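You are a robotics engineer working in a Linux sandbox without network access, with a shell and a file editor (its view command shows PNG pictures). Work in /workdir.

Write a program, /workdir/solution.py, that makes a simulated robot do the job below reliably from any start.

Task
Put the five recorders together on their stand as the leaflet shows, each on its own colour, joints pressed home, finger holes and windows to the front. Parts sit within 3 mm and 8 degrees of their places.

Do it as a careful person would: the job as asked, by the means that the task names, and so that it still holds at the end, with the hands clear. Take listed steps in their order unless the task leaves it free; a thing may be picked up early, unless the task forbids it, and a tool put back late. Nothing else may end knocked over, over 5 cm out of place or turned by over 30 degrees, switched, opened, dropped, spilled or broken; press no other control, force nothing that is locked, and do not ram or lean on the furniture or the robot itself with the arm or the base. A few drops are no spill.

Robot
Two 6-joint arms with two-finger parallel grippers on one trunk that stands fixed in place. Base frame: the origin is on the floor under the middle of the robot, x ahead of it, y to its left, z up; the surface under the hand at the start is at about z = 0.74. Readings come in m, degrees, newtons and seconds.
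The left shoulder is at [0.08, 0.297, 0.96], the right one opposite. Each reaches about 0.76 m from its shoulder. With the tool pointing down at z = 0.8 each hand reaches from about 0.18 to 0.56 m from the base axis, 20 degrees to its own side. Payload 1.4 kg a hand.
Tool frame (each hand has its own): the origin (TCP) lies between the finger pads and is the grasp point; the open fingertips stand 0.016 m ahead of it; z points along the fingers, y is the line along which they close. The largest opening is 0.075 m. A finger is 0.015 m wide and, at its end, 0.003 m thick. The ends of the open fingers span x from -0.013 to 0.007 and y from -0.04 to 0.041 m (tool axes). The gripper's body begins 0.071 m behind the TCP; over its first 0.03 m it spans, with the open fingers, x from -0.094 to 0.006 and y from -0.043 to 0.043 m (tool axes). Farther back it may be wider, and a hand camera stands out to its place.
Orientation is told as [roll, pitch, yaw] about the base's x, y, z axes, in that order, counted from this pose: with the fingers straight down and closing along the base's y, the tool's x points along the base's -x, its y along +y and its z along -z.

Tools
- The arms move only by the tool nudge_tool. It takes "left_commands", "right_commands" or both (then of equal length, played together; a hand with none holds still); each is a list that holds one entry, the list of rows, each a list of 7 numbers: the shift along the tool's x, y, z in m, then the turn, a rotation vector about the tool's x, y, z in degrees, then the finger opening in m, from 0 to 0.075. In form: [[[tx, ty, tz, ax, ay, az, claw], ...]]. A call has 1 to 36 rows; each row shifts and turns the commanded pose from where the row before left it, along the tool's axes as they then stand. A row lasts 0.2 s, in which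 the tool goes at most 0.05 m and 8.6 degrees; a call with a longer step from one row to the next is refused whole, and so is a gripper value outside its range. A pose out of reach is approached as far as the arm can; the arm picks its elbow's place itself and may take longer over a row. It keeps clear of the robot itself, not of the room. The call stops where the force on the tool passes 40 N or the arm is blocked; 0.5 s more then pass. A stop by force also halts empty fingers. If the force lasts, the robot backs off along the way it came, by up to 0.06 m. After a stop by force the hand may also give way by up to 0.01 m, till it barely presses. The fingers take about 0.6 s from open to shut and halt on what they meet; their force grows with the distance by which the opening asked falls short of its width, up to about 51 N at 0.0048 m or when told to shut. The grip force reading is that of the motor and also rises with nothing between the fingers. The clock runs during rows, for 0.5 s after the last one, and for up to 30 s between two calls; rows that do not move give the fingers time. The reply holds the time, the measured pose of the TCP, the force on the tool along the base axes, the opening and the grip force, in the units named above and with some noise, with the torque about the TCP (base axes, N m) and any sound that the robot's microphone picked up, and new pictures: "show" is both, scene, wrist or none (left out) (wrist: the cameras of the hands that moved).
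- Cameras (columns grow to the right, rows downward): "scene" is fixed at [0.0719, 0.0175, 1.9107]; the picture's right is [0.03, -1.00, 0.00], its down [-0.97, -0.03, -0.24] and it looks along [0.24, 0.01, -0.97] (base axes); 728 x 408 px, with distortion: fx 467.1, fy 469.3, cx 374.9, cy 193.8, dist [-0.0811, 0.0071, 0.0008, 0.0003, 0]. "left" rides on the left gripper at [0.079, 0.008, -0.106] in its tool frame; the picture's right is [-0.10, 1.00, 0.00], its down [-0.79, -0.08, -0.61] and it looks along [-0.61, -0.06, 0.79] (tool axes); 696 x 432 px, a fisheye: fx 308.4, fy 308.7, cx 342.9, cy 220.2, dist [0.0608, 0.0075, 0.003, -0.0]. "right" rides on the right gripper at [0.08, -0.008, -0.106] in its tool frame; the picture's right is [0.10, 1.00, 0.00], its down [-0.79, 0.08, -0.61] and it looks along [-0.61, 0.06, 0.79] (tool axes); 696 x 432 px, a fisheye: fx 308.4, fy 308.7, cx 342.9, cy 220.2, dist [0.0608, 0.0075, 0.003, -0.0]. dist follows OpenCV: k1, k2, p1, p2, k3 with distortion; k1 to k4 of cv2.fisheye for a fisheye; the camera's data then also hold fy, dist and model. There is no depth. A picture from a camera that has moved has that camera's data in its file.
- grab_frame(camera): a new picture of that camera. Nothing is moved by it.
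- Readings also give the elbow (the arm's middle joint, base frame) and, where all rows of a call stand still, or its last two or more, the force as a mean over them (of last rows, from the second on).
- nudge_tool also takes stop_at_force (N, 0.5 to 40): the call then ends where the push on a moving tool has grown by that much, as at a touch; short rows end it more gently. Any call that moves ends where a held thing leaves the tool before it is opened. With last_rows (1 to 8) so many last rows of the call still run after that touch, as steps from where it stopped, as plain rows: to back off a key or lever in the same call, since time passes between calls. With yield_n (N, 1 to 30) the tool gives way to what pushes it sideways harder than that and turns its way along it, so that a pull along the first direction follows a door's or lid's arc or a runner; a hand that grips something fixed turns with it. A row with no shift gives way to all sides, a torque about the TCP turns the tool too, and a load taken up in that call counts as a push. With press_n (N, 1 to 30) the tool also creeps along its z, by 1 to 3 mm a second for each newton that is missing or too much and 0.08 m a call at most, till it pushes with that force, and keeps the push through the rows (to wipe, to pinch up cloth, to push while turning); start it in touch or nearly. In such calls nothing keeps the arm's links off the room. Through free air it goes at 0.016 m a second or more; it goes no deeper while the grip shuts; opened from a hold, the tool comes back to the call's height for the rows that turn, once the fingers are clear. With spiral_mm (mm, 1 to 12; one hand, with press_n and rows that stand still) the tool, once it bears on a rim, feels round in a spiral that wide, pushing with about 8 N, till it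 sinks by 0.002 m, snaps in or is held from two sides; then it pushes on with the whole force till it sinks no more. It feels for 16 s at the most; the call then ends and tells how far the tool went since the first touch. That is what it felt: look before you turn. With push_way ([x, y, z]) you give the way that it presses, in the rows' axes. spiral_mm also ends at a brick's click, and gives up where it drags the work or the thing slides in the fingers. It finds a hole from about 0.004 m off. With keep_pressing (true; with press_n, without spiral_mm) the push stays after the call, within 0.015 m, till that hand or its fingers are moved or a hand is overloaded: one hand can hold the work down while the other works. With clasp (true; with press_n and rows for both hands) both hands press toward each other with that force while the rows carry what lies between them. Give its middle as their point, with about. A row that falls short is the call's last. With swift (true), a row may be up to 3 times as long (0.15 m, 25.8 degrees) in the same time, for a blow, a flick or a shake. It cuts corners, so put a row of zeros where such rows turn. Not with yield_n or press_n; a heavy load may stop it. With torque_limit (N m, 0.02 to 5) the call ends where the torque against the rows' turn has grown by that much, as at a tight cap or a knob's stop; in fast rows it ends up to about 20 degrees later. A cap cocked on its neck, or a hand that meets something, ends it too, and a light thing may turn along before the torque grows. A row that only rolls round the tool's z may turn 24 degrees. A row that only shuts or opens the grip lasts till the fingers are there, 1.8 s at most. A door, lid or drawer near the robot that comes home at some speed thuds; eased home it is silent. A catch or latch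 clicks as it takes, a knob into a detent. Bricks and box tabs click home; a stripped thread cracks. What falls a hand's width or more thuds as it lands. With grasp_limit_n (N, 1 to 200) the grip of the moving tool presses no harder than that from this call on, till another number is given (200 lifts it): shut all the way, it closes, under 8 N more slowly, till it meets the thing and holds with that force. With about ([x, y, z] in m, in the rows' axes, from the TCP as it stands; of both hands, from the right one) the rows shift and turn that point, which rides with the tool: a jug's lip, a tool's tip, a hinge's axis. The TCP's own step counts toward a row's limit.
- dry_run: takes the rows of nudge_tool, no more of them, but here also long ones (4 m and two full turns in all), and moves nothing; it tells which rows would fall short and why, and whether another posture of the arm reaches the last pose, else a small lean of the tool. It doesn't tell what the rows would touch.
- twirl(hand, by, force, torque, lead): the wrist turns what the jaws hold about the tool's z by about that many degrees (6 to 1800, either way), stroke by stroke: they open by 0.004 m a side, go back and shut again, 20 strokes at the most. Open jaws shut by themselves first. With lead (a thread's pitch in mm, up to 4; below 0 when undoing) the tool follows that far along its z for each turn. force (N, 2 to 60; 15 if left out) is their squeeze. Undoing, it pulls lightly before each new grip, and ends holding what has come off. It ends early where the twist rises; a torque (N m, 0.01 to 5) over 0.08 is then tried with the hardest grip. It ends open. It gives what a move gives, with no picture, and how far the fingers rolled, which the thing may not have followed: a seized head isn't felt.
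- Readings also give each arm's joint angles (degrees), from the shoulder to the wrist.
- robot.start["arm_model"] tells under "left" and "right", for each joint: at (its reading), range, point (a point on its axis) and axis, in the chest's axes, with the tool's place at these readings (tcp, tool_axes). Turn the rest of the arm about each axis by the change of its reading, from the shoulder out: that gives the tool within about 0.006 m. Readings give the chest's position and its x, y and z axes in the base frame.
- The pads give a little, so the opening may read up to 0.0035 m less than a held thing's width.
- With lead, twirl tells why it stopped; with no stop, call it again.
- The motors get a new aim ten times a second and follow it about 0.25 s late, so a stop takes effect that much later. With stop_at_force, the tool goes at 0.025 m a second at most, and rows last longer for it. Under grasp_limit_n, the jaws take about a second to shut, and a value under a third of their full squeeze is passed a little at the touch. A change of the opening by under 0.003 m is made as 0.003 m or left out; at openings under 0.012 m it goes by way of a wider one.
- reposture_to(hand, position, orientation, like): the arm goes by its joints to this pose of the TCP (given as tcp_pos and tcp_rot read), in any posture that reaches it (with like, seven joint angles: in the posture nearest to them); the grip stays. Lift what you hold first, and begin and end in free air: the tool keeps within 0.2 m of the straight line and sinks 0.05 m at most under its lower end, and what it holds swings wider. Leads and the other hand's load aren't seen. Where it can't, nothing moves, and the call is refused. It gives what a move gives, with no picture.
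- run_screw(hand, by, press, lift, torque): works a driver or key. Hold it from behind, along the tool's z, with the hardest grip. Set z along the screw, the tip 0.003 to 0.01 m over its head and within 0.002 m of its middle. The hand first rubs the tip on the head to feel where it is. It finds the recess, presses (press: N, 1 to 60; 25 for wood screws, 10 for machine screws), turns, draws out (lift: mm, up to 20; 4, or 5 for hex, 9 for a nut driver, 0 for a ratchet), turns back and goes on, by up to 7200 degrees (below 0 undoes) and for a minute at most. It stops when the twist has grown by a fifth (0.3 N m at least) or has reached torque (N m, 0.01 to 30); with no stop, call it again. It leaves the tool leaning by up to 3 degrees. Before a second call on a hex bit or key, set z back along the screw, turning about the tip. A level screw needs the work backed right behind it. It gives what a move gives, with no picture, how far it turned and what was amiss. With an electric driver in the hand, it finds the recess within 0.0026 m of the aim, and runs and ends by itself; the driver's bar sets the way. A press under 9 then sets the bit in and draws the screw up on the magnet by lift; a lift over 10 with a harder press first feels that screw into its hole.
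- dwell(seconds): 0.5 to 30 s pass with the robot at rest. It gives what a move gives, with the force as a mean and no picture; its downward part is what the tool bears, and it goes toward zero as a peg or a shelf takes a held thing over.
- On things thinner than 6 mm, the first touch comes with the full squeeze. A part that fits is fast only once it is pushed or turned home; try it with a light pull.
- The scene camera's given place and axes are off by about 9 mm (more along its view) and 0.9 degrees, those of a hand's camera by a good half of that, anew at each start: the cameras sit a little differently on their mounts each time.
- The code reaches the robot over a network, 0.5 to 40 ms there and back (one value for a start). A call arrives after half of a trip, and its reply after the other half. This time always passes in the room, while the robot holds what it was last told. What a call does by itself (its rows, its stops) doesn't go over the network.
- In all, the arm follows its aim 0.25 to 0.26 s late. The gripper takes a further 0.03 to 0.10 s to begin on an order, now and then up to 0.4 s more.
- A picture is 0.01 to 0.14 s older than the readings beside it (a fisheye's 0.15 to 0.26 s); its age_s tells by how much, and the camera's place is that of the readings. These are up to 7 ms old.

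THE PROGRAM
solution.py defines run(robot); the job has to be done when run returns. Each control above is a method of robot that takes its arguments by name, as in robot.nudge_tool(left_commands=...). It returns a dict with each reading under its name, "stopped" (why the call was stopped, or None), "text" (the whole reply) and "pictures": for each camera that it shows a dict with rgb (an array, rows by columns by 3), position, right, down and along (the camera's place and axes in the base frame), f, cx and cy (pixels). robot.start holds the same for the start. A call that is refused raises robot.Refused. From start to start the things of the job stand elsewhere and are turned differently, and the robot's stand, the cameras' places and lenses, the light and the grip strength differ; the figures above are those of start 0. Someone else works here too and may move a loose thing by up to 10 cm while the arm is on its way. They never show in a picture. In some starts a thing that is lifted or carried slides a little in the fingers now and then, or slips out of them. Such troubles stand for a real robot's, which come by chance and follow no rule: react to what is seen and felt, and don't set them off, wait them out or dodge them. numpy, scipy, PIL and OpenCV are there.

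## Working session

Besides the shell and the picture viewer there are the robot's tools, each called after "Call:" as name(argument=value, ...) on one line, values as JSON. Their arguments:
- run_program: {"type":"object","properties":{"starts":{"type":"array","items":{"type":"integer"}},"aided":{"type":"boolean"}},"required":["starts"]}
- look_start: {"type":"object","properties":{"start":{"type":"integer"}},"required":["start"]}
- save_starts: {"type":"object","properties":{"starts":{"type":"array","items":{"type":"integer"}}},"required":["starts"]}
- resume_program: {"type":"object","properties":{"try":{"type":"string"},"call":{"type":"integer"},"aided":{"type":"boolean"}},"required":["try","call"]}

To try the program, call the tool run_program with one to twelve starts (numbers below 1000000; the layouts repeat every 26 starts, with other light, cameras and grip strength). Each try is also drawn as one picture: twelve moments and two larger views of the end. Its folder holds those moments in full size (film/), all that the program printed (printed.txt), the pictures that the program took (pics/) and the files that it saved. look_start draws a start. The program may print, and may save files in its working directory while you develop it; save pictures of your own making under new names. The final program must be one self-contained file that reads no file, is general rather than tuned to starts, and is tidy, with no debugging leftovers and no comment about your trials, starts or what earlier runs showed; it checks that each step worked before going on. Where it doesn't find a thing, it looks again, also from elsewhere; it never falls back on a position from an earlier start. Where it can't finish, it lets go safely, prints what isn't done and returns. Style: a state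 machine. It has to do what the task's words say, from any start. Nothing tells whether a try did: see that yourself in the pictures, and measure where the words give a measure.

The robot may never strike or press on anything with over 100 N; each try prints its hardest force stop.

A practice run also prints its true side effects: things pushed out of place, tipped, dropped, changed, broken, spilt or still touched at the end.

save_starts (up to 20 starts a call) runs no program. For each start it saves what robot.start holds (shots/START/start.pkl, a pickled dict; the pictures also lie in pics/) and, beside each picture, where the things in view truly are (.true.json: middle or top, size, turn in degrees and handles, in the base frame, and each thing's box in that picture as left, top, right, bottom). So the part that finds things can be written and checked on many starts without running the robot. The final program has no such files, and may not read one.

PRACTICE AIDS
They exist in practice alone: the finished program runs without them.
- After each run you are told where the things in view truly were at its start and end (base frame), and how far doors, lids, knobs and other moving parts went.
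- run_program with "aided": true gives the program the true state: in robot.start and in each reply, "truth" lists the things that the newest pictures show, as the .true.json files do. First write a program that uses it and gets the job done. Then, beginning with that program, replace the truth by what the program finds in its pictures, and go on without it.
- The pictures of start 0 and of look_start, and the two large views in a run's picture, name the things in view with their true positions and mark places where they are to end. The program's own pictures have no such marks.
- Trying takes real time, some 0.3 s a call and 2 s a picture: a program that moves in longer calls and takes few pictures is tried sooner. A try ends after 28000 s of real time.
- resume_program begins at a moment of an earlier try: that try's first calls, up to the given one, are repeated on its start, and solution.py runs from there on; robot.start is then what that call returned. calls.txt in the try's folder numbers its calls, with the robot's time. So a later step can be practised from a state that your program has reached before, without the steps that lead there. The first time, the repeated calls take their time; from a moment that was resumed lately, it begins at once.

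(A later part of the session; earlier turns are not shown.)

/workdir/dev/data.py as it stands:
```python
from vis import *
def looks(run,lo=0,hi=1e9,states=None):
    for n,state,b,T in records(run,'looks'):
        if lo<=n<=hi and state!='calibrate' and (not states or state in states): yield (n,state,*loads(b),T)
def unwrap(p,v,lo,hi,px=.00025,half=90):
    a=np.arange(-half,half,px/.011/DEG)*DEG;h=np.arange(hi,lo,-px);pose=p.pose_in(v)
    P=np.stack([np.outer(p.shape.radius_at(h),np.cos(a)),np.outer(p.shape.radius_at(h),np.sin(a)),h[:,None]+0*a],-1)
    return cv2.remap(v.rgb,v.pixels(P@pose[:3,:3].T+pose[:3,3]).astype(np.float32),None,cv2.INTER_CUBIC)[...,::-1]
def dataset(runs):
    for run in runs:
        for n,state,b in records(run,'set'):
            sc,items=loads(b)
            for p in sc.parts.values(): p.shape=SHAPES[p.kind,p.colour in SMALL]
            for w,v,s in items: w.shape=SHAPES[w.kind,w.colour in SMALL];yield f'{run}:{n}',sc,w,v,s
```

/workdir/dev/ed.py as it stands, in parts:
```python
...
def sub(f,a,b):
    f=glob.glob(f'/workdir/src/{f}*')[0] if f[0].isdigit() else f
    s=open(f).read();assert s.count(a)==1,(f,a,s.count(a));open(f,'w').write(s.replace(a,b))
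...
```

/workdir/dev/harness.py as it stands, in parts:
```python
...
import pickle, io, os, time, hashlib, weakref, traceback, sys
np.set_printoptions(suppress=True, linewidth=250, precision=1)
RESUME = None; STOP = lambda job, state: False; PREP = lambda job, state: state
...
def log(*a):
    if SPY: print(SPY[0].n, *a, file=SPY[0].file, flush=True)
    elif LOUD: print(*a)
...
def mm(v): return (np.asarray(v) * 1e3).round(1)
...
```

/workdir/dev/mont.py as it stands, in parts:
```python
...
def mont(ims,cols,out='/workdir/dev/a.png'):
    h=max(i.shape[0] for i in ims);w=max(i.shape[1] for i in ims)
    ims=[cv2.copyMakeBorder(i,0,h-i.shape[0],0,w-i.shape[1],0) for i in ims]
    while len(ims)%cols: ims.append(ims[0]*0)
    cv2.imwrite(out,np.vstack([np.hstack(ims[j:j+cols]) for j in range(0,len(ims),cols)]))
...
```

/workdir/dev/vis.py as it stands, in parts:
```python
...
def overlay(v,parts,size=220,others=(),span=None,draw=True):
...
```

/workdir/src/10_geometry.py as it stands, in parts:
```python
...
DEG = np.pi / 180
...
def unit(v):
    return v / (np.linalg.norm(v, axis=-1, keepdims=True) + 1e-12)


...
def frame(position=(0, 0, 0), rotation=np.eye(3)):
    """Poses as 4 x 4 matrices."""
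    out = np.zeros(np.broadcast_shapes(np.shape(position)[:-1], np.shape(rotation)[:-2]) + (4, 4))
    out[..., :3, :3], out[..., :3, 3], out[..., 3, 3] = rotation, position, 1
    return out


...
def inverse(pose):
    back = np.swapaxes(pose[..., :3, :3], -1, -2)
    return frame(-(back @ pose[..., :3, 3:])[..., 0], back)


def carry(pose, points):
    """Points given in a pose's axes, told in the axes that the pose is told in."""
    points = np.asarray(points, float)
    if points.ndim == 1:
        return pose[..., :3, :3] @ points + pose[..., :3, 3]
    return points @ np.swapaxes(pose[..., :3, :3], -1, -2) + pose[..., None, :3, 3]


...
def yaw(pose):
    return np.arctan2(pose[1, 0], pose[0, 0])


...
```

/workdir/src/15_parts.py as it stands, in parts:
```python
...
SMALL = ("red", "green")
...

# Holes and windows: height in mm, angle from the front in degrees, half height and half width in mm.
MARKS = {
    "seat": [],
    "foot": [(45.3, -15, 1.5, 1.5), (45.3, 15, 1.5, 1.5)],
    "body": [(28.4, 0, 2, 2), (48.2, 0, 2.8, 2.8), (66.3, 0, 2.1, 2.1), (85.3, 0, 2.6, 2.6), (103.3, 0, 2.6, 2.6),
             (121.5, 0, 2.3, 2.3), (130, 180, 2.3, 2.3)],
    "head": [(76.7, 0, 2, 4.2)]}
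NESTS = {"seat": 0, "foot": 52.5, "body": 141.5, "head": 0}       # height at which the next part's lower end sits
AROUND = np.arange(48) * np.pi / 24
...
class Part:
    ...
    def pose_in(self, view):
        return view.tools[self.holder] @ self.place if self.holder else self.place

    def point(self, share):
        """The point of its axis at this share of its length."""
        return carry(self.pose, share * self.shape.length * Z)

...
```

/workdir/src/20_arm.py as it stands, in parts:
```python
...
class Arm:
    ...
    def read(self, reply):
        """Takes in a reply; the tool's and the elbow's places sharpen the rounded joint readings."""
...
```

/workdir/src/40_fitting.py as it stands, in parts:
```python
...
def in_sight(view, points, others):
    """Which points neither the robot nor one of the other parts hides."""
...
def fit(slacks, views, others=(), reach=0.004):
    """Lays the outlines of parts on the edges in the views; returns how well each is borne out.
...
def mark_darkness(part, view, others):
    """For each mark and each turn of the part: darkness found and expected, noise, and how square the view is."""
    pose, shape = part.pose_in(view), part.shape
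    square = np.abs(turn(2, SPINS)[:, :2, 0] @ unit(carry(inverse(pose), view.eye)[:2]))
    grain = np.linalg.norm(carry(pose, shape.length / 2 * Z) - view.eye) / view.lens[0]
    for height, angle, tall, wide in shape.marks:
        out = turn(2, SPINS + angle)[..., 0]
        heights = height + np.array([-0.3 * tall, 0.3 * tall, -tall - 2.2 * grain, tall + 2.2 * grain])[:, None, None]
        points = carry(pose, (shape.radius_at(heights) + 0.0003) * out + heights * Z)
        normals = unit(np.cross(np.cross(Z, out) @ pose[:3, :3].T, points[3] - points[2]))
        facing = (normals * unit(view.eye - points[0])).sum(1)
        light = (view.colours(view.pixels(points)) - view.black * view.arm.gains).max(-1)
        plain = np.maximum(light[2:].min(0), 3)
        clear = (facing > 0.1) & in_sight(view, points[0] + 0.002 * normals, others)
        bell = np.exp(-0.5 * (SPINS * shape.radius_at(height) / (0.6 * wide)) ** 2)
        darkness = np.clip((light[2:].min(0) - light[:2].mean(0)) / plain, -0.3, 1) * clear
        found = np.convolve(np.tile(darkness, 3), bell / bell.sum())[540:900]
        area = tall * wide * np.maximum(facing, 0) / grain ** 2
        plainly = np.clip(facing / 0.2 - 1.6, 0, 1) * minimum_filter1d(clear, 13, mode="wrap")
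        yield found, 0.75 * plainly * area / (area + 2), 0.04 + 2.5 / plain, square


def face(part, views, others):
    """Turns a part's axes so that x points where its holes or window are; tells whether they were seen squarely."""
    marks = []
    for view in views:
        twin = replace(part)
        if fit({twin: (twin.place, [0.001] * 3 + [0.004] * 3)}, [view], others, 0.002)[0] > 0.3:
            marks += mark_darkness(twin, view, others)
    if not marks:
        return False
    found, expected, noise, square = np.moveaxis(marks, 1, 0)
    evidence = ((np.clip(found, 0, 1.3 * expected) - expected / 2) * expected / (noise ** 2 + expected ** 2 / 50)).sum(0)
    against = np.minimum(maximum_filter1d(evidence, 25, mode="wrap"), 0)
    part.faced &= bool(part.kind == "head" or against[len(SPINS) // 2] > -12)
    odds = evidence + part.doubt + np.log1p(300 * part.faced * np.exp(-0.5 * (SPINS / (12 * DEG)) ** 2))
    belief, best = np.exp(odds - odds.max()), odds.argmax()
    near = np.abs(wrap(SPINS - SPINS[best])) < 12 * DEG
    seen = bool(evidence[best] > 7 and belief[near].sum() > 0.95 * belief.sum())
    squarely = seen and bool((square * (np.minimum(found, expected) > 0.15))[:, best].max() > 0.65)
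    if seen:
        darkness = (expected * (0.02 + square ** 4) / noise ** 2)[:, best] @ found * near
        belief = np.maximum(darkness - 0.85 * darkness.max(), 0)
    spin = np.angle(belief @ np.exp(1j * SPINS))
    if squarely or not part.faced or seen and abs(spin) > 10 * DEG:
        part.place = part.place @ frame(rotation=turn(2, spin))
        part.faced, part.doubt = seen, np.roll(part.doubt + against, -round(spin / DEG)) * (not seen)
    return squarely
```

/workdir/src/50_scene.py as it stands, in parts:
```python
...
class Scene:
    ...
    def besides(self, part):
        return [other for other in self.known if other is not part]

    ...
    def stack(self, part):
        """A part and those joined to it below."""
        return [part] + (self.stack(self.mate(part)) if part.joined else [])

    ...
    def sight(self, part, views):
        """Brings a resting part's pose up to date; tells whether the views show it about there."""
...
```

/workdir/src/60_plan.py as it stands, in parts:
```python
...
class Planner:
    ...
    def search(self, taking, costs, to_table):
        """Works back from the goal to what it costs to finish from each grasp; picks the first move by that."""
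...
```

```bash
cd /workdir/dev && cat mont.py && cat > r1.py <<'E'
from data import *
ims=[];raw=[]
for n,state,job,views,T in looks('025_start5'):
    if n in (125,127,137,140,257,269,277,280,288,291):
        for v in views:
            p=job.part
            if n in(140,280,288,291): raw.append(cv2.resize((255*(v.rgb/255.)**.75).astype(np.uint8)[...,::-1],None,fx=.9,fy=.9))
            im=overlay(v,[p],260,draw=False);cv2.putText(im,f'{n}{v.arm.side[0]} {np.linalg.norm(v.eye-p.point(.6)):.2f}',(2,12),0,.45,(0,255,0));ims.append(im)
a=np.vstack([np.hstack((ims+[ims[0]*0]*16)[i*8:i*8+8]) for i in range(2)]);b=np.vstack([np.hstack(raw[:2]),np.hstack(raw[2:])])
w=min(a.shape[1],b.shape[1]);cv2.imwrite('a.png',np.vstack([a[:,:w],b[:,:w]]))
E
python r1.py
```

```text
import sys,cv2,numpy as np
def mont(ims,cols,out='/workdir/dev/a.png'):
    h=max(i.shape[0] for i in ims);w=max(i.shape[1] for i in ims)
    ims=[cv2.copyMakeBorder(i,0,h-i.shape[0],0,w-i.shape[1],0) for i in ims]
    while len(ims)%cols: ims.append(ims[0]*0)
    cv2.imwrite(out,np.vstack([np.hstack(ims[j:j+cols]) for j in range(0,len(ims),cols)]))
if __name__=='__main__':
    cols=int(sys.argv[1]);sc=float(sys.argv[2]);ims=[]
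    for f in sys.argv[3:]:
        im=cv2.resize(cv2.imread(f),None,fx=sc,fy=sc,interpolation=cv2.INTER_AREA if sc<1 else cv2.INTER_CUBIC);cv2.putText(im,f.split('/')[-1][:-4],(5,16),0,.5,(0,255,255),1);ims.append(im)
    mont(ims,cols)
```

View /workdir/dev/a.png

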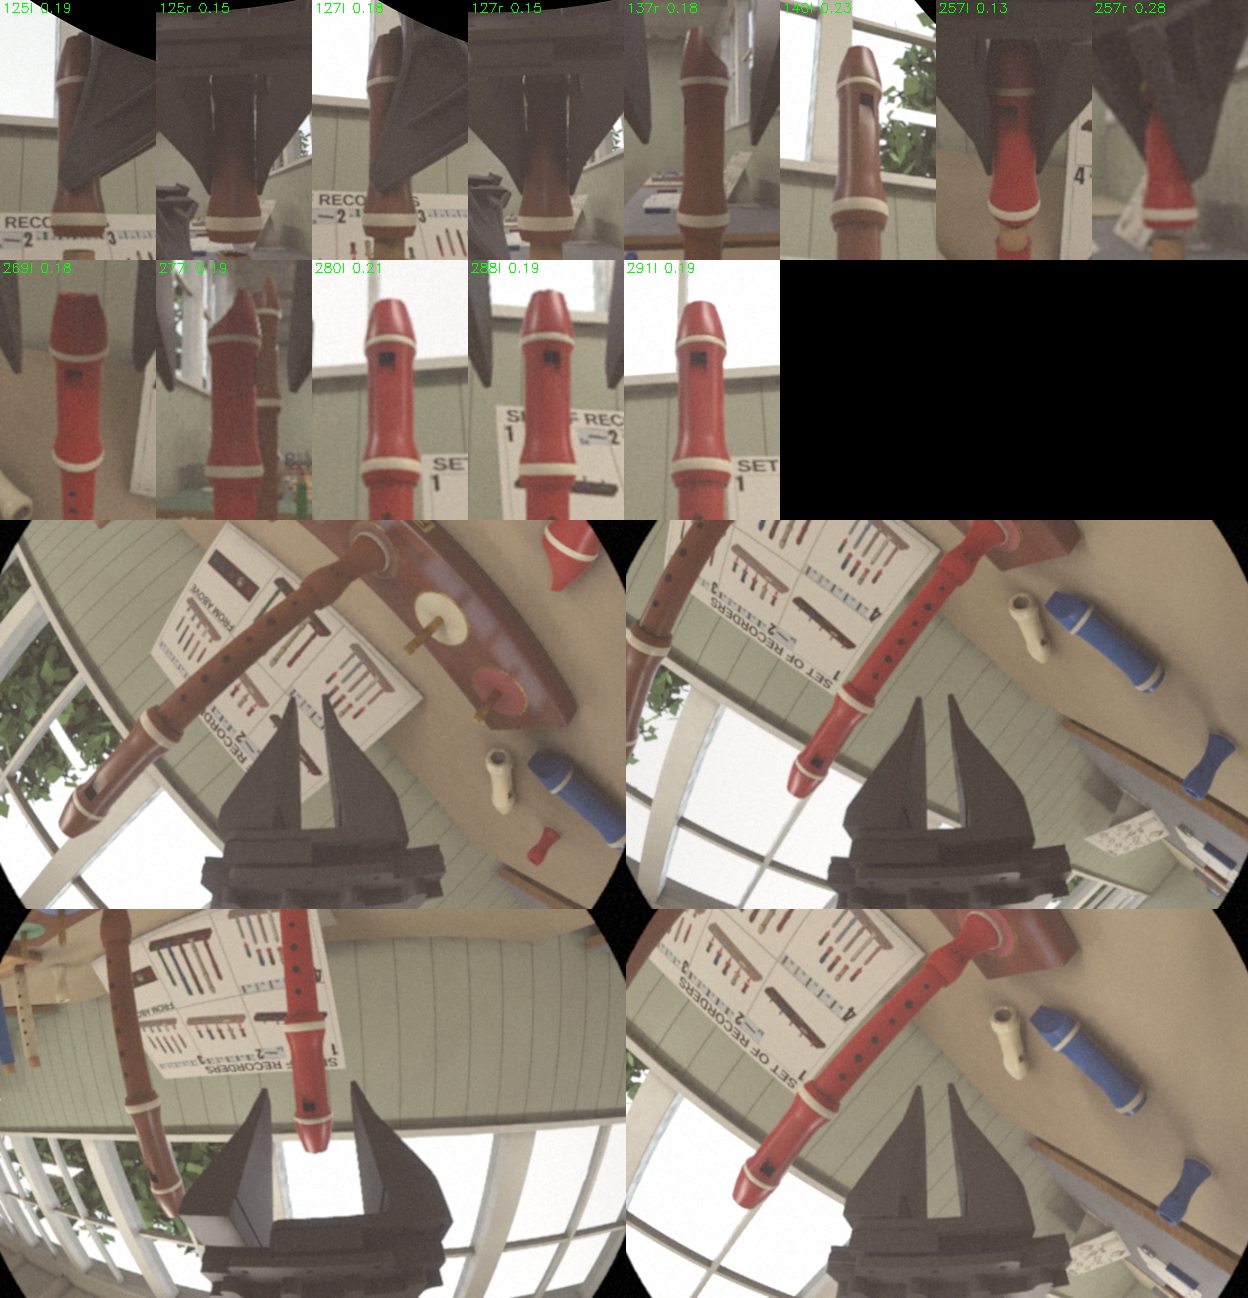

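```bash
cd /workdir/dev && cat > r2.py <<'E'
from data import *
ims=[]
for n,state,job,views,T in looks('025_start5'):
    if n in (140,280,288,291):
        sc=job.scene;v=views[0];sc.sight(job.part,views)
        for p in sc.stack(job.part):
            twin=replace(p);s=fit({twin:(twin.place,[.001]*3+[.004]*3)},[v],sc.besides(p),.002)[0]
            t2=replace(p);s2=fit({t2:(t2.place,[.003]*3+[.01]*3)},[v],sc.besides(p),.005)[0]
            m=np.array(list(mark_darkness(twin,v,sc.besides(p))))
            print(n,p,round(s,2),mm(twin.point(.5)-p.point(.5)),round(s2,2),mm(t2.point(.5)-p.point(.5)),v.black,'found',m[:,0,165:195].max(1),'exp',m[:,1,180])
            ims.append(overlay(v,[twin],400,sc.besides(p)))
mont(ims,6)
E
sed -i 's/precision=1/precision=2/' /dev/null; python - <<'E'
import re
s=open('/workdir/dev/r2.py').read().replace("ims=[]","ims=[];np.set_printoptions(precision=2)")
open('/workdir/dev/r2.py','w').write(s)
E
python r2.py
```

```text
140 brown head 0.47 [-0.1 -0.  -0. ] 0.47 [-0.  -0.   0.1] [53. 45. 40.] found [0.03] exp [0.65]
140 brown body 0.58 [ 0.3 -0.4 -0.2] 0.61 [ 1.3 -0.8 -2. ] [53. 45. 40.] found [0.36 0.48 0.18 0.42 0.35 0.44 0.  ] exp [0.62 0.68 0.63 0.67 0.67 0.65 0.  ]
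140 brown foot 0.58 [ 0.3 -0.4 -0.1] 0.52 [ 0.7 -0.6 -0.3] [53. 45. 40.] found [0.57 0.39] exp [0.47 0.43]
280 red head 0.54 [-0.1 -0.   0.1] 0.54 [-0.1 -0.   0.1] [47.   39.73 36.  ] found [0.19] exp [0.65]
280 red body 0.57 [-0.1  0.   0.2] 0.58 [ 0.5  0.1 -0.3] [47.   39.73 36.  ] found [ 0.05  0.06 -0.02  0.01 -0.08 -0.08 -0.  ] exp [0.59 0.66 0.61 0.65 0.65 0.63 0.  ]
280 red foot 0.54 [-0.1  0.   0.6] 0.54 [-0.9 -0.1  1.1] [47.   39.73 36.  ] found [0.48 0.35] exp [0.43 0.44]
288 red head 0.6 [-0.  -0.   0.4] 0.6 [-0.  -0.   0.4] [50. 42. 39.] found [0.82] exp [0.67]
288 red body 0.55 [-0.1 -0.5 -0.5] 0.54 [-0.2 -0.7 -0.6] [50. 42. 39.] found [ 0.    0.   -0.11 -0.1  -0.08 -0.06 -0.  ] exp [0.   0.   0.6  0.65 0.65 0.63 0.  ]
288 red foot 0.0 [0. 0. 0.] 0.0 [0. 0. 0.] [50. 42. 39.] found [0. 0.] exp [0. 0.]
291 red head 0.55 [0.  0.  0.1] 0.54 [0.  0.  0.2] [57. 48. 43.] found [0.2] exp [0.66]
291 red body 0.58 [-0.1 -0.1 -0.1] 0.58 [-0.1 -0.1 -0.1] [57. 48. 43.] found [-0.05 -0.1  -0.13 -0.12 -0.12 -0.12  0.  ] exp [0.61 0.68 0.63 0.67 0.67 0.65 0.  ]
291 red foot 0.56 [-0.4 -0.1  0.7] 0.56 [-1.5 -0.3  1.5] [57. 48. 43.] found [0.5  0.38] exp [0.44 0.46]sed: couldn't edit /dev/null: not a regular file
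```

View /workdir/dev/a.png

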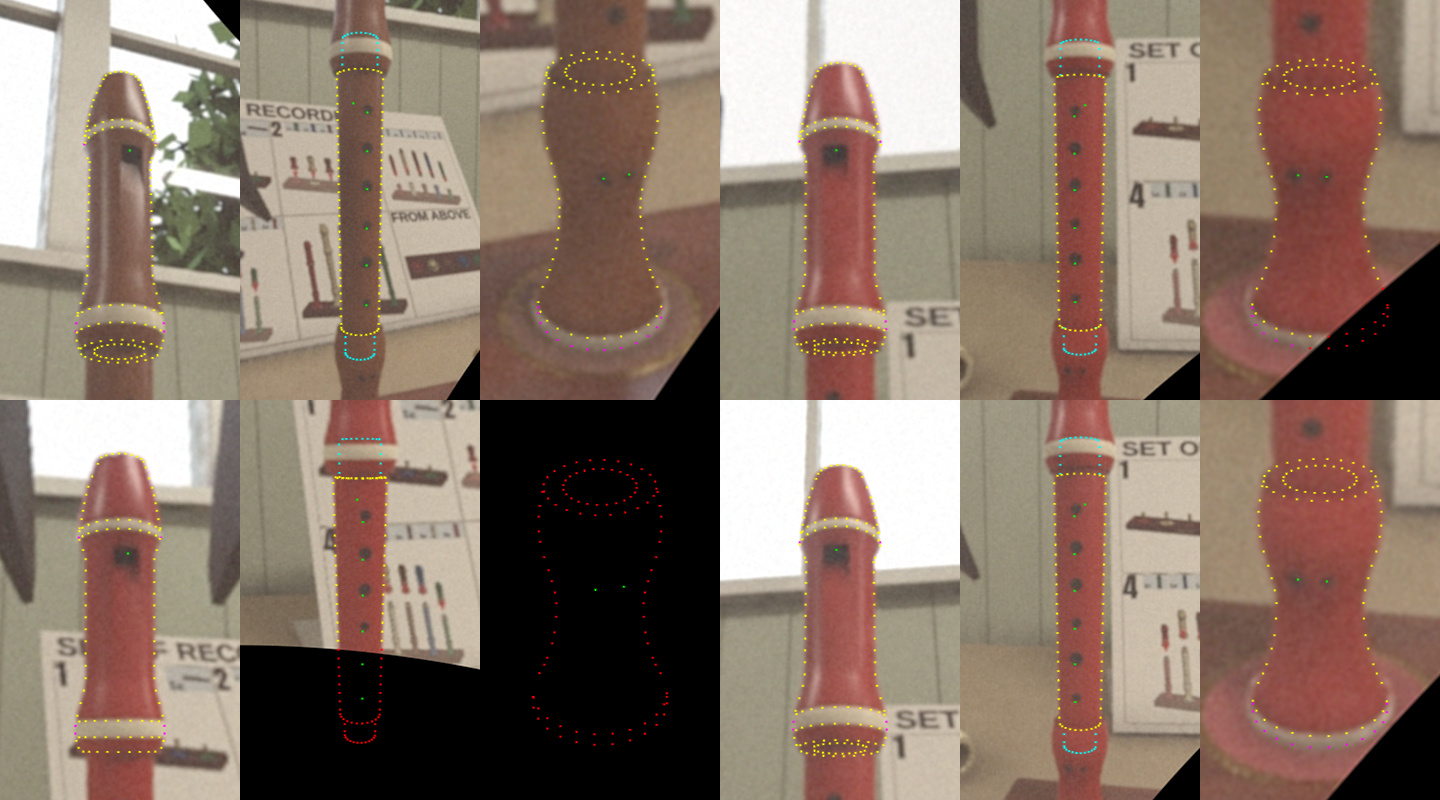

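```bash
cd /workdir/dev && cat mkset.py t_face2.py; ls ../runs/*/set.pkl; ls -d ../runs/02*
```

```text
# collects (part fitted in each single view, view, truth yaw) for offline tests -> set_<run>.pkl
from data import *
for run in sys.argv[1:]:
  f=open(f'/workdir/runs/{run}/set.pkl','wb');k=0
  for n,state,job,views,T in looks(run):
    sc=job.scene;p=job.part;front=yaw(sc.parts['red','seat'].pose)-np.pi;items=[]
    if run.startswith('020') and n>296: break
    for q in sc.known:
        t=T.get(str(q))
        if t and t['n']==n and q.upright: q.place=q.place@frame(rotation=turn(2,(t['yaw']-90)*DEG+front-yaw(q.pose)))
    if p.holder:
        m=sc.mate(p);fit({p:gripped(p,.004),**({m:loose(m,.002,.001,.01)} if len(views)>1 else {})},views,sc.known,.008)
    for q in sc.known:
        t=T.get(str(q))
        for v in views:
            if (q.kind=='seat' or t and t['n']==n) and np.linalg.norm(v.eye-q.point(.5))<.27 and sc.shown(q,v)>.3 and not(q.kind=='seat' and sc.seated(sc.parts[q.colour,'foot'])):
                w=replace(q);s=fit({w:gripped(w,.001) if w.holder else loose(w,.002,.001,.005)},[v],sc.known,.005)[0];items.append((w,v,s));k+=1
    pickle.dump((n,state,dumps((sc,items))),f)
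  print(run,k)
from data import *
R=defaultdict(list);bad=[];F=defaultdict(list)
for tag,sc,w,v,s in dataset(sys.argv[1:]):
    if w.kind=='seat' or s<.33 or not w.upright: continue
    o=[x for x in sc.known if str(x)!=str(w)];way=carry(inverse(w.pose_in(v)),v.eye);az=np.degrees(np.arctan2(way[1],way[0]));res=[]
    for f,e,nz in mark_darkness(w,v,o):
        if e[180]>.15 and nz[180]<.15: F[w.kind,w.colour[:3]].append(f[174:187].max()/e[180])
    for faced in(False,True):
        t=replace(w,faced=faced,doubt=0.);seen=face(t,[v],o);e=yaw(inverse(w.place)@t.place)/DEG;res+=[seen,e]
        if seen and abs(e)>7 or faced and not t.faced: bad.append((tag,str(w),faced,int(az),int(e)))
    if abs(az)<75: R[w.kind,w.colour in SMALL,int(np.round(az/30))*30].append(res)
for g in sorted({k[:2] for k in R}):
    print(g,*[(lambda a,e:f'| {k[2]}: {a[:,0].sum():.0f},{len(e)}/{len(a)} '+(f'{np.median(e):+.1f}~{e.std():.1f}' if len(e) else ''))(a:=np.array(v,float),a[a[:,2]>0,3]) for k,v in sorted(R.items()) if k[:2]==g])
print(len(bad),bad[:10]);print({k[0]+k[1]:np.percentile(v,[10,50]).round(1).tolist() for k,v in sorted(F.items())})
../runs/020_start2/set.pkl
../runs/020_start2
../runs/021_start0
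../runs/021_start2
../runs/021_start5
../runs/021_start8
../runs/022_start2
../runs/023_start2
../runs/024_start2
../runs/024_start5
../runs/025_start2
../runs/025_start5
```

```bash
cd /workdir/dev && (python mkset.py 025_start5 021_start0 & python mkset.py 021_start2 021_start5 024_start5; wait) 2>&1 | tail; cat > r3.py <<'E'
from data import *
A=defaultdict(list)
for tag,sc,w,v,s in dataset(['025_start5','021_start0','021_start2','021_start5','020_start2']):
    if w.kind!='head' or s<.45: continue
    way=unit(carry(inverse(w.pose_in(v)),v.eye)-w.shape.length*.62*Z)
    if way[0]<.8 or not in_sight(v,carry(w.pose_in(v),np.array([[.016,y,w.shape.length*z] for y in(-.008,.008) for z in(.5,.7)])),[]).all(): continue
    k=.766 if w.colour in SMALL else 1
    im=unwrap(w,v,.05*k,.095*k,.00025*k,70);im=(255*(im/255.)**.7).astype(np.uint8).copy();cv2.putText(im,tag[-9:],(0,10),0,.35,(0,255,0))
    for h in(70,75,80): im[int((95-h)*4),:12]=255
    A[w.colour].append((np.linalg.norm(v.eye-w.pose_in(v)[:3,3]),im))
print({k:len(v) for k,v in A.items()})
mont([cv2.resize(im,(130,180)) for k,v in A.items() for d,im in (sorted(v,key=lambda x:x[0])[::max(len(v)//10,1)]*10)[:10]],10)
E
python r3.py
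```

```text
025_start5 275
021_start0 466
021_start2 1630
021_start5 1510
024_start5 0
{'cream': 7, 'red': 13, 'blue': 10, 'brown': 4, 'green': 14}
```

View /workdir/dev/a.png

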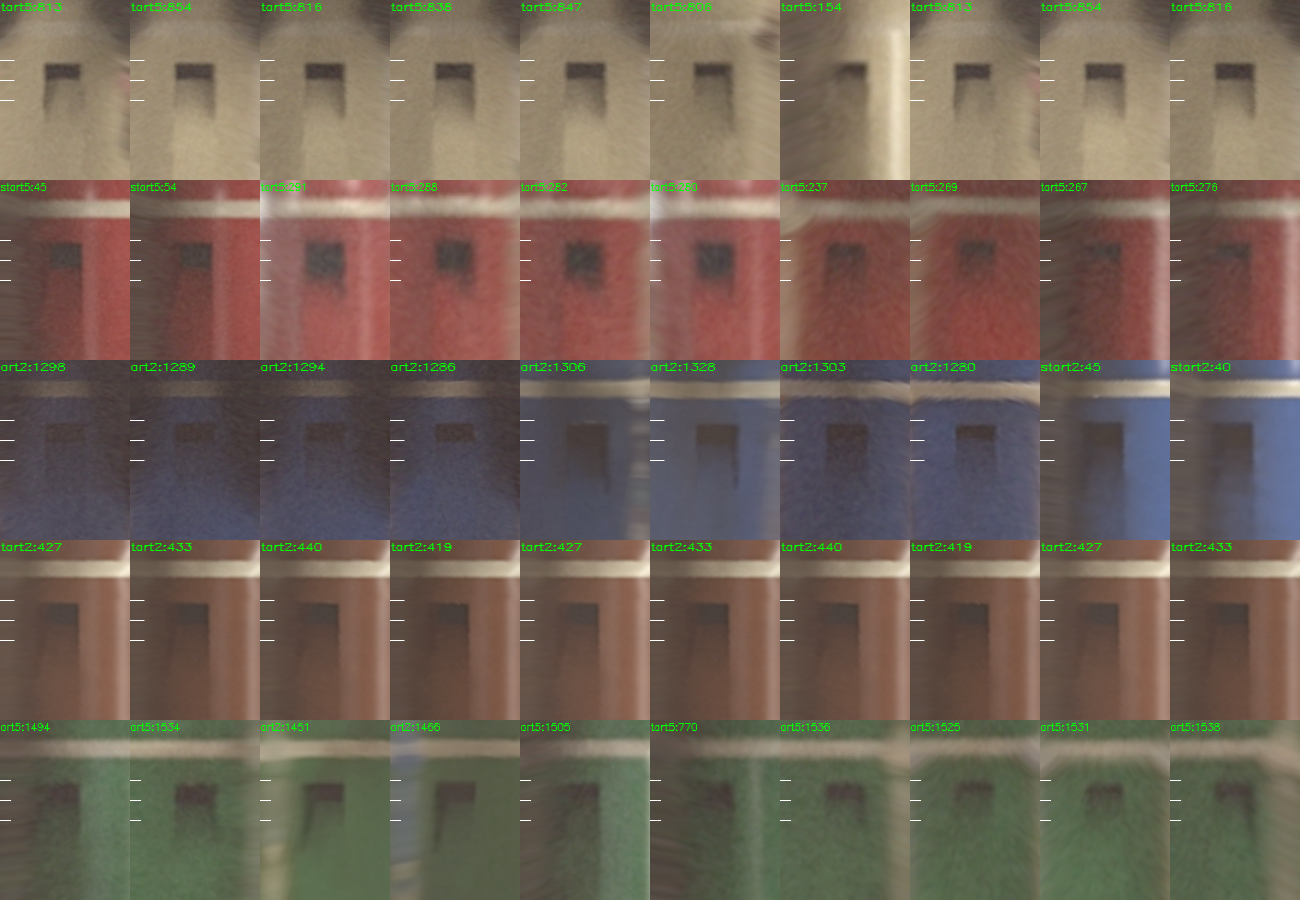

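```bash
cd /workdir/dev && cat ed.py && cat > t_face2.py <<'E'
from data import *
R=defaultdict(list);bad=[]
for tag,sc,w,v,s in dataset(sys.argv[1:]):
    if w.kind=='seat' or s<.33 or not w.upright: continue
    if w.kind!='head' and hash((int(tag.split(':')[1]),len(w.colour)))%3: continue
    o=[x for x in sc.known if str(x)!=str(w)];way=carry(inverse(w.pose_in(v)),v.eye);az=np.degrees(np.arctan2(way[1],way[0]));res=[]
    for faced in(False,True):
        t=replace(w,faced=faced,doubt=0.);sq=face(t,[v],o);e=yaw(inverse(w.place)@t.place)/DEG;seen=sq if faced else t.faced;res+=[seen,e]
        if t.faced and abs(e)>(7 if sq else 15) and (faced or w.kind!='head') or faced and not t.faced: bad.append((tag[2:],str(w),int(faced),int(az),int(e)))
    if abs(az)<45: R[w.kind,w.colour in SMALL,int(np.round(az/30))*30].append(res)
for g in sorted({k[:2] for k in R}):
    print(g,*[(lambda a,e:f'| {k[2]}: {a[:,0].sum():.0f},{len(e)}/{len(a)} '+(f'{np.median(e):+.1f}~{e.std():.1f}' if len(e) else ''))(a:=np.array(v,float),a[a[:,2]>0,3]) for k,v in sorted(R.items()) if k[:2]==g])
print(len(bad),bad[:12])
E
python t_face2.py 025_start5 021_start0 021_start2 021_start5 020_start2 > a.txt &
sleep 5; python - <<'E'
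from ed import *
sub('15','''# Holes and windows: height in mm, angle from the front in degrees, half height and half width in mm.
MARKS = {
    "seat": [],
    "foot": [(45.3, -15, 1.5, 1.5), (45.3, 15, 1.5, 1.5)],
    "body": [(28.4, 0, 2, 2), (48.2, 0, 2.8, 2.8), (66.3, 0, 2.1, 2.1), (85.3, 0, 2.6, 2.6), (103.3, 0, 2.6, 2.6),
             (121.5, 0, 2.3, 2.3), (130, 180, 2.3, 2.3)],
    "head": [(76.7, 0, 2, 4.2)]}''','''# Holes and windows: height in mm, angle from the front in degrees, half height and half width in mm.
MARKS = {
    "seat": [],
    "foot": [(45.3, -15, 1.5, 1.5), (45.3, 15, 1.5, 1.5)],
    "body": [(28.4, 0, 2, 2), (48.2, 0, 2.8, 2.8), (66.3, 0, 2.1, 2.1), (85.3, 0, 2.6, 2.6), (103.3, 0, 2.6, 2.6),
             (121.5, 0, 2.3, 2.3), (130, 180, 2.3, 2.3)],
    "head": [(77, 0, 2.3, 4.2)]}
RAMP = 0.009                                                      # length of the shadow under a window''')
sub('40','''        heights = height + np.array([-0.3 * tall, 0.3 * tall, -tall - 2.2 * grain, tall + 2.2 * grain])[:, None, None]
''','''        beyond = tall + 2.2 * grain
        heights = height + np.reshape([-0.3 * tall, 0.3 * tall, -beyond - RAMP * (part.kind == "head"), beyond], (4, 1, 1))
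''')
sub('40','''            marks += mark_darkness(twin, view, others)
''','''            raised = [replace(twin, place=twin.place @ frame(share * part.shape.length * Z)) for share in np.linspace(-0.02, 0.02, 5)]
            marks += max((list(mark_darkness(each, view, others)) for each in raised),
                         key=lambda marks: sum(np.minimum(mark[0], 1.3 * mark[1]) for mark in marks).max())
''')
E
time python t_face2.py 025_start5 021_start0 021_start2 021_start5 020_start2 > b.txt; wait; cat a.txt b.txt
```

```text
import glob
def sub(f,a,b):
    f=glob.glob(f'/workdir/src/{f}*')[0] if f[0].isdigit() else f
    s=open(f).read();assert s.count(a)==1,(f,a,s.count(a));open(f,'w').write(s.replace(a,b))
def between(f,a,b,new):
    f=glob.glob(f'/workdir/src/{f}*')[0];s=open(f).read();i=s.index(a);j=s.index(b,i) if b else len(s);open(f,'w').write(s[:i]+new+s[j:])
('body', False) | -30: 46,45/57 +0.0~1.0 | 0: 26,26/42 -0.2~0.9 | 30: 48,44/69 -0.8~4.7
('body', True) | -30: 21,21/26 +0.4~1.0 | 0: 40,40/49 -0.3~0.5 | 30: 23,23/27 -0.8~0.5
('foot', False) | -30: 23,23/41 +0.6~1.2 | 0: 27,29/50 -1.0~1.2 | 30: 21,27/63 -2.3~1.1
('foot', True) | -30: 14,14/22 +0.3~0.9 | 0: 23,25/39 -0.8~0.8 | 30: 5,5/18 -0.7~1.4
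('head', False) | -30: 5,5/35 -4.7~1.9 | 0: 9,9/31 -1.4~1.1 | 30: 0,0/5 
('head', True) | -30: 1,1/12 -2.3~0.0 | 0: 5,5/20 +1.0~0.8 | 30: 0,0/11 
12 [('1_start2:1026', 'brown body', 0, 68, -178), ('1_start2:1212', 'blue head', 1, -41, -7), ('1_start2:1788', 'cream body', 1, 23, -132), ('1_start5:411', 'cream body', 1, -22, 157), ('1_start5:415', 'cream body', 1, -22, 159), ('1_start5:443', 'cream body', 1, -22, 156), ('1_start5:1024', 'cream body', 0, 28, -26), ('1_start5:1024', 'cream body', 1, 28, -26), ('1_start5:1034', 'cream body', 0, 29, -37), ('1_start5:1034', 'cream body', 1, 29, -37), ('1_start5:1093', 'cream body', 0, 22, -31), ('1_start5:1093', 'cream body', 1, 22, -31)]
('body', False) | -30: 55,54/57 -0.0~3.3 | 0: 41,41/42 -0.0~1.3 | 30: 67,65/69 -0.4~3.9
('body', True) | -30: 25,25/26 +0.2~0.7 | 0: 49,49/49 -0.1~0.5 | 30: 27,27/27 -0.7~0.7
('foot', False) | -30: 24,25/41 +0.4~1.1 | 0: 30,30/50 -1.0~1.2 | 30: 22,28/63 -1.8~1.1
('foot', True) | -30: 14,14/22 +0.3~0.9 | 0: 22,24/39 -0.7~1.0 | 30: 5,7/18 -2.8~1.4
('head', False) | -30: 11,13/35 -2.4~1.8 | 0: 13,13/31 -1.3~4.1 | 30: 0,0/5 
('head', True) | -30: 8,10/12 -1.2~0.8 | 0: 13,13/20 +0.7~1.0 | 30: 7,7/11 +0.4~1.3
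15 [('1_start2:1019', 'brown head', 1, -4, -12), ('1_start2:1026', 'brown body', 0, 68, -178), ('1_start2:1066', 'brown head', 1, -1, -12), ('1_start2:1184', 'blue head', 1, 55, 7), ('1_start2:1230', 'cream body', 0, 59, 9), ('1_start2:1230', 'cream body', 1, 59, 9), ('1_start2:1532', 'green body', 0, -109, -116), ('1_start5:1024', 'cream body', 0, 28, -26), ('1_start5:1024', 'cream body', 1, 28, -26), ('1_start5:1034', 'cream body', 0, 29, -37), ('1_start5:1034', 'cream body', 1, 29, -37), ('1_start5:1093', 'cream body', 0, 22, -31)]
real	0m46.350s
user	1m7.331s
sys	0m0.991s
```

```bash
cd /workdir/dev && cat > r4.py <<'E'
from data import *
ims=[];miss=[]
for tag,sc,w,v,s in dataset(['025_start5','021_start0','021_start2','021_start5','020_start2']):
    if w.kind=='seat' or s<.33 or not w.upright: continue
    if w.kind!='head' and not(w.kind=='body' and w.colour=='cream' and tag.endswith(('5:1024','5:1093','2:1230'))): continue
    o=[x for x in sc.known if str(x)!=str(w)];way=carry(inverse(w.pose_in(v)),v.eye);az=np.degrees(np.arctan2(way[1],way[0]))
    t=replace(w,faced=True,doubt=0.);sq=face(t,[v],o);e=yaw(inverse(w.place)@t.place)/DEG
    if sq and abs(e)>4 or not sq and abs(az)<40 and w.kind=='head':
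        im=overlay(v,[w],200,o,draw=sq);cv2.putText(im,f'{tag[9:]} {e:.0f}',(0,10),0,.4,(0,255,0));(ims if sq else miss).append(im)
print(len(ims),len(miss));mont(ims[:12]+miss[::2][:24],12)
E
python r4.py
```

```text
12 49
```

View /workdir/dev/a.png

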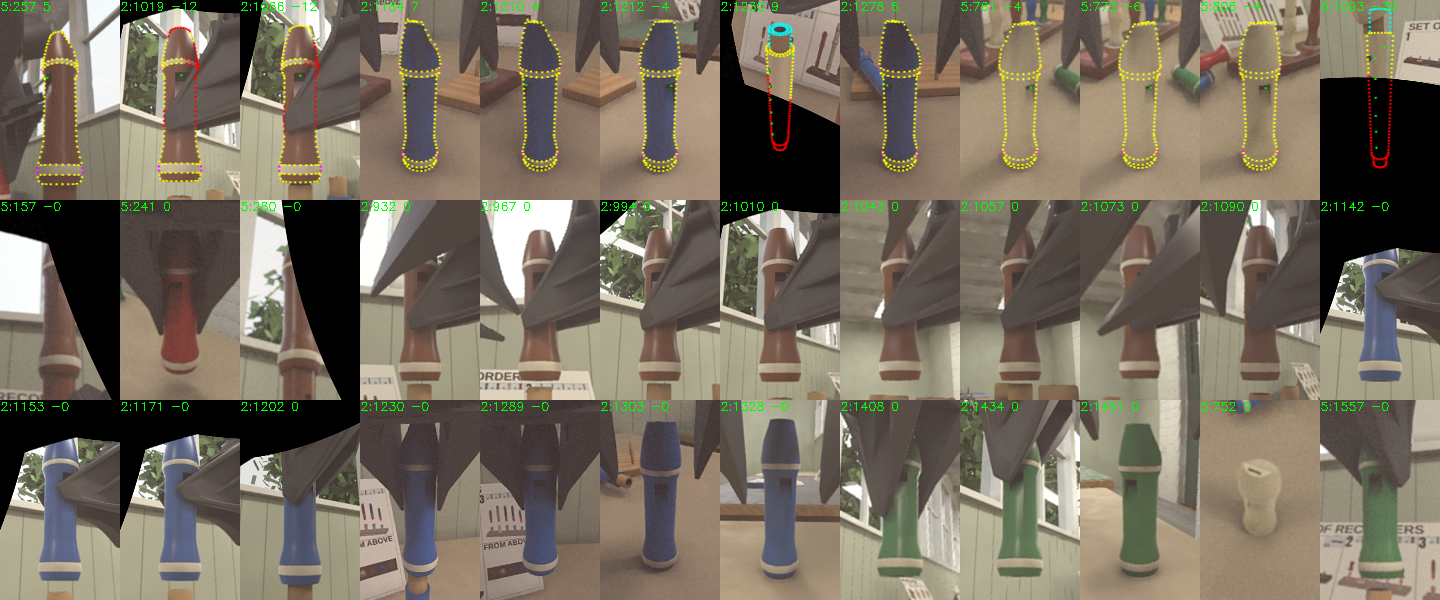

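```bash
cd /workdir/dev && cat > r5.py <<'E'
import re,sys,glob
for f in sorted(sum([glob.glob(f'/workdir/runs/{r}_start*/log.txt') for r in sys.argv[1:]],[])):
    out=[];plan='';est=None;new=True
    for l in open(f):
        m=re.search(r' plan (\S+)',l)
        if m: plan=m[1]
        if ' GRASP ' in l: new=True
        m=re.search(r'face head (\w+) \S+ ->(\S+) .* y(-?\d+) t',l)
        if m: est=(m[1][0],float(m[2]),int(m[3]))
        m=re.search(r'(\d+) INSERT (\w+) head',l)
        if m and est and new: out.append(f'{m[2][:3]}{m[1]} {plan} {est[0]}{est[1]-est[2]:+.0f}');new=False
    print(f.split('/')[-2],' | '.join(out))
E
python r5.py 020 021 025; cat t_prof.py
```

```text
020_start2 
021_start0 
021_start2 red641 L75/0.39s k-1 | cre770 L80/0.27s k-1 | bro941 R75/0.39! k+5 | blu1171 R-50/0.56! k-0 | blu1260 R40/0.55! k-7 | gre1377 R30/0.38! k+75
021_start5 red640 L80/0.28s k-5 | blu1245 L80/0.38s k-29 | gre1557 R45/0.72! k-3
021_start8 red566 L30/0.38! k-4 | cre676 L80/0.38s k-0 | bro853 L45/0.38! k+1 | blu1003 L50/0.27! k-0 | blu1054 R40/0.55! k+0 | blu1123 R50/0.27! k+2 | gre1188 L90/0.38s k+3
025_start2 
025_start5 bro125 R60/0.28! k-5 | red257 L30/0.38! k-2
from data import *
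R=defaultdict(list);S=defaultdict(list)
for tag,sc,w,v,s in dataset(sys.argv[2:]):
    if w.kind not in sys.argv[1]: continue
    s=fit({w:gripped(w,.0005) if w.holder else loose(w,.0007,.0007,.003)},[v],sc.known,.002)[0];sm=w.colour in SMALL;S[w.kind,w.colour].append(s)
    if s<.33: continue
    pose=w.pose_in(v);p,n,k=w.shape.outline(carry(inverse(pose),v.eye));P=carry(pose,p);N=n@pose[:3,:3].T;ok=in_sight(v,P+.001*N,[o for o in sc.known if str(o)!=str(w)])
    if ok.sum()<5: continue
    o,m=trace(v,P,N,np.array([TINTS[x] for x in(w.colour,'ivory','wood')])[k],.001);m=m*(abs(o)<.0016);o=o[np.arange(len(o)),m.argmax(1)];L=(SMALL_SCALE[0] if sm else 1)
    for pi,ni,oi,mi in zip(p[ok],n[ok],o[ok],m.max(1)[ok]):
        ring=np.abs(w.shape.heights-pi[2]).min()<1e-7
        key=(f'ring{pi[2]/L*1e3:.0f}r{np.hypot(*pi[:2])*1e3:.0f}'+('^' if ni[2]>.6 else 'v' if ni[2]<-.6 else '>')) if ring else int(pi[2]/L*1e3//(5 if w.kind in('foot','seat') else 8)*(5 if w.kind in('foot','seat') else 8))
        R[w.kind,sm,ring,key].append(oi*1e3 if mi>.05 else np.nan)
for g in sorted({k[:3] for k in R}):
    print(g,' '.join(f'{k[3]}:{np.nanmedian(v):+.2f}'+(f'({np.isfinite(v).mean():.1f})' if np.isfinite(v).mean()<.6 else '') for k,v in sorted(R.items(),key=lambda x:(x[0][:3],str(x[0][3]).zfill(3))) if k[:3]==g and len(v)>25))
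print({k[0]+k[1][:3]:np.percentile(v,[10,50]).round(2).tolist() for k,v in sorted(S.items())})
```

```bash
cd /workdir/dev && cat > r6.py <<'E'
from data import *
C=defaultdict(list)
for tag,sc,w,v,s in dataset(['025_start5','021_start0','021_start2','021_start5']):
    if w.kind!='head' or s<.45 or not w.upright: continue
    pose=w.pose_in(v);way=carry(inverse(pose),v.eye)-w.shape.length*.85*Z;az=np.degrees(np.arctan2(way[1],way[0]))
    if not in_sight(v,carry(pose,w.shape.rings[-6:,::6].reshape(-1,3)),[]).all(): continue
    C[int(round(abs(az)/30))].append((np.linalg.norm(way),tag,w,v,az))
ims=[]
for k in sorted(C):
  seen=set()
  for d,tag,w,v,az in sorted(C[k],key=lambda x:x[0]):
    if w.colour in seen or len(seen)>1: continue
    seen.add(w.colour)
    for dr in(0,1):
        im=overlay(v,[w],700,span=w.shape.length*1.15,draw=dr)[:280,120:300].copy();cv2.putText(im,f'{az:.0f}',(0,10),0,.4,(0,255,0));ims.append(im)
mont(ims[:24],8)
E
python r6.py; python t_prof.py head 025_start5 021_start0 021_start2 021_start5
```

```text
('head', False, np.False_) 0:-0.13 8:+0.10 16:+0.09 24:+0.17 32:+0.09 40:+0.11 48:+0.10 56:+0.04 64:+0.04 72:+0.11 80:+0.11 88:+0.21 96:+0.32 104:+0.05 112:+0.10 120:+0.41
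('head', False, np.True_) ring0r14>:-0.07 ring0r14^:-0.65 ring0r14v:+0.23 ring0r9>:-0.07 ring0r9^:-0.24 ring0r9v:+0.23 ring11r15>:-0.17 ring11r15v:-0.25 ring122r10>:+0.15 ring122r10^:-0.06 ring122r5>:+0.07 ring122r5^:+0.00 ring122r6>:+0.30 ring122r6^:-0.10 ring122r6v:-0.03 ring122r7>:-0.01 ring122r7^:-0.05 ring122r8>:-0.00 ring122r8^:-0.04 ring5r15>:-0.11 ring5r15^:-0.01 ring86r15>:-0.15 ring86r15^:-0.10 ring90r15>:-0.08 ring90r15v:-0.06
('head', True, np.False_) 0:-0.10 8:+0.08 16:+0.12 24:+0.19 32:+0.08 40:+0.07 48:+0.06 56:+0.02 64:+0.03 72:+0.06 80:-0.02 88:+0.15 96:+0.10 104:-0.09 112:+0.13
('head', True, np.True_) ring0r12>:-0.08 ring0r12^:-0.66 ring0r12v:+0.21 ring0r8>:-0.02 ring0r8^:-0.34 ring0r8v:+0.01 ring11r13>:-0.20 ring11r13v:-0.22 ring122r4>:+1.00 ring122r4^:+0.07 ring122r5>:-0.02 ring122r5^:+0.01 ring122r5v:+0.12 ring122r6>:+0.23 ring122r6^:+0.03 ring122r7>:-0.20 ring122r7^:+0.05 ring122r8>:+0.10 ring122r8^:-0.04 ring5r13>:-0.14 ring5r13^:-0.07 ring86r13>:-0.29 ring86r13^:-0.09 ring90r13>:-0.16 ring90r13v:-0.14
{'headblu': [0.22, 0.53], 'headbro': [0.24, 0.52], 'headcre': [0.39, 0.48], 'headgre': [0.45, 0.56], 'headred': [0.39, 0.51]}
```

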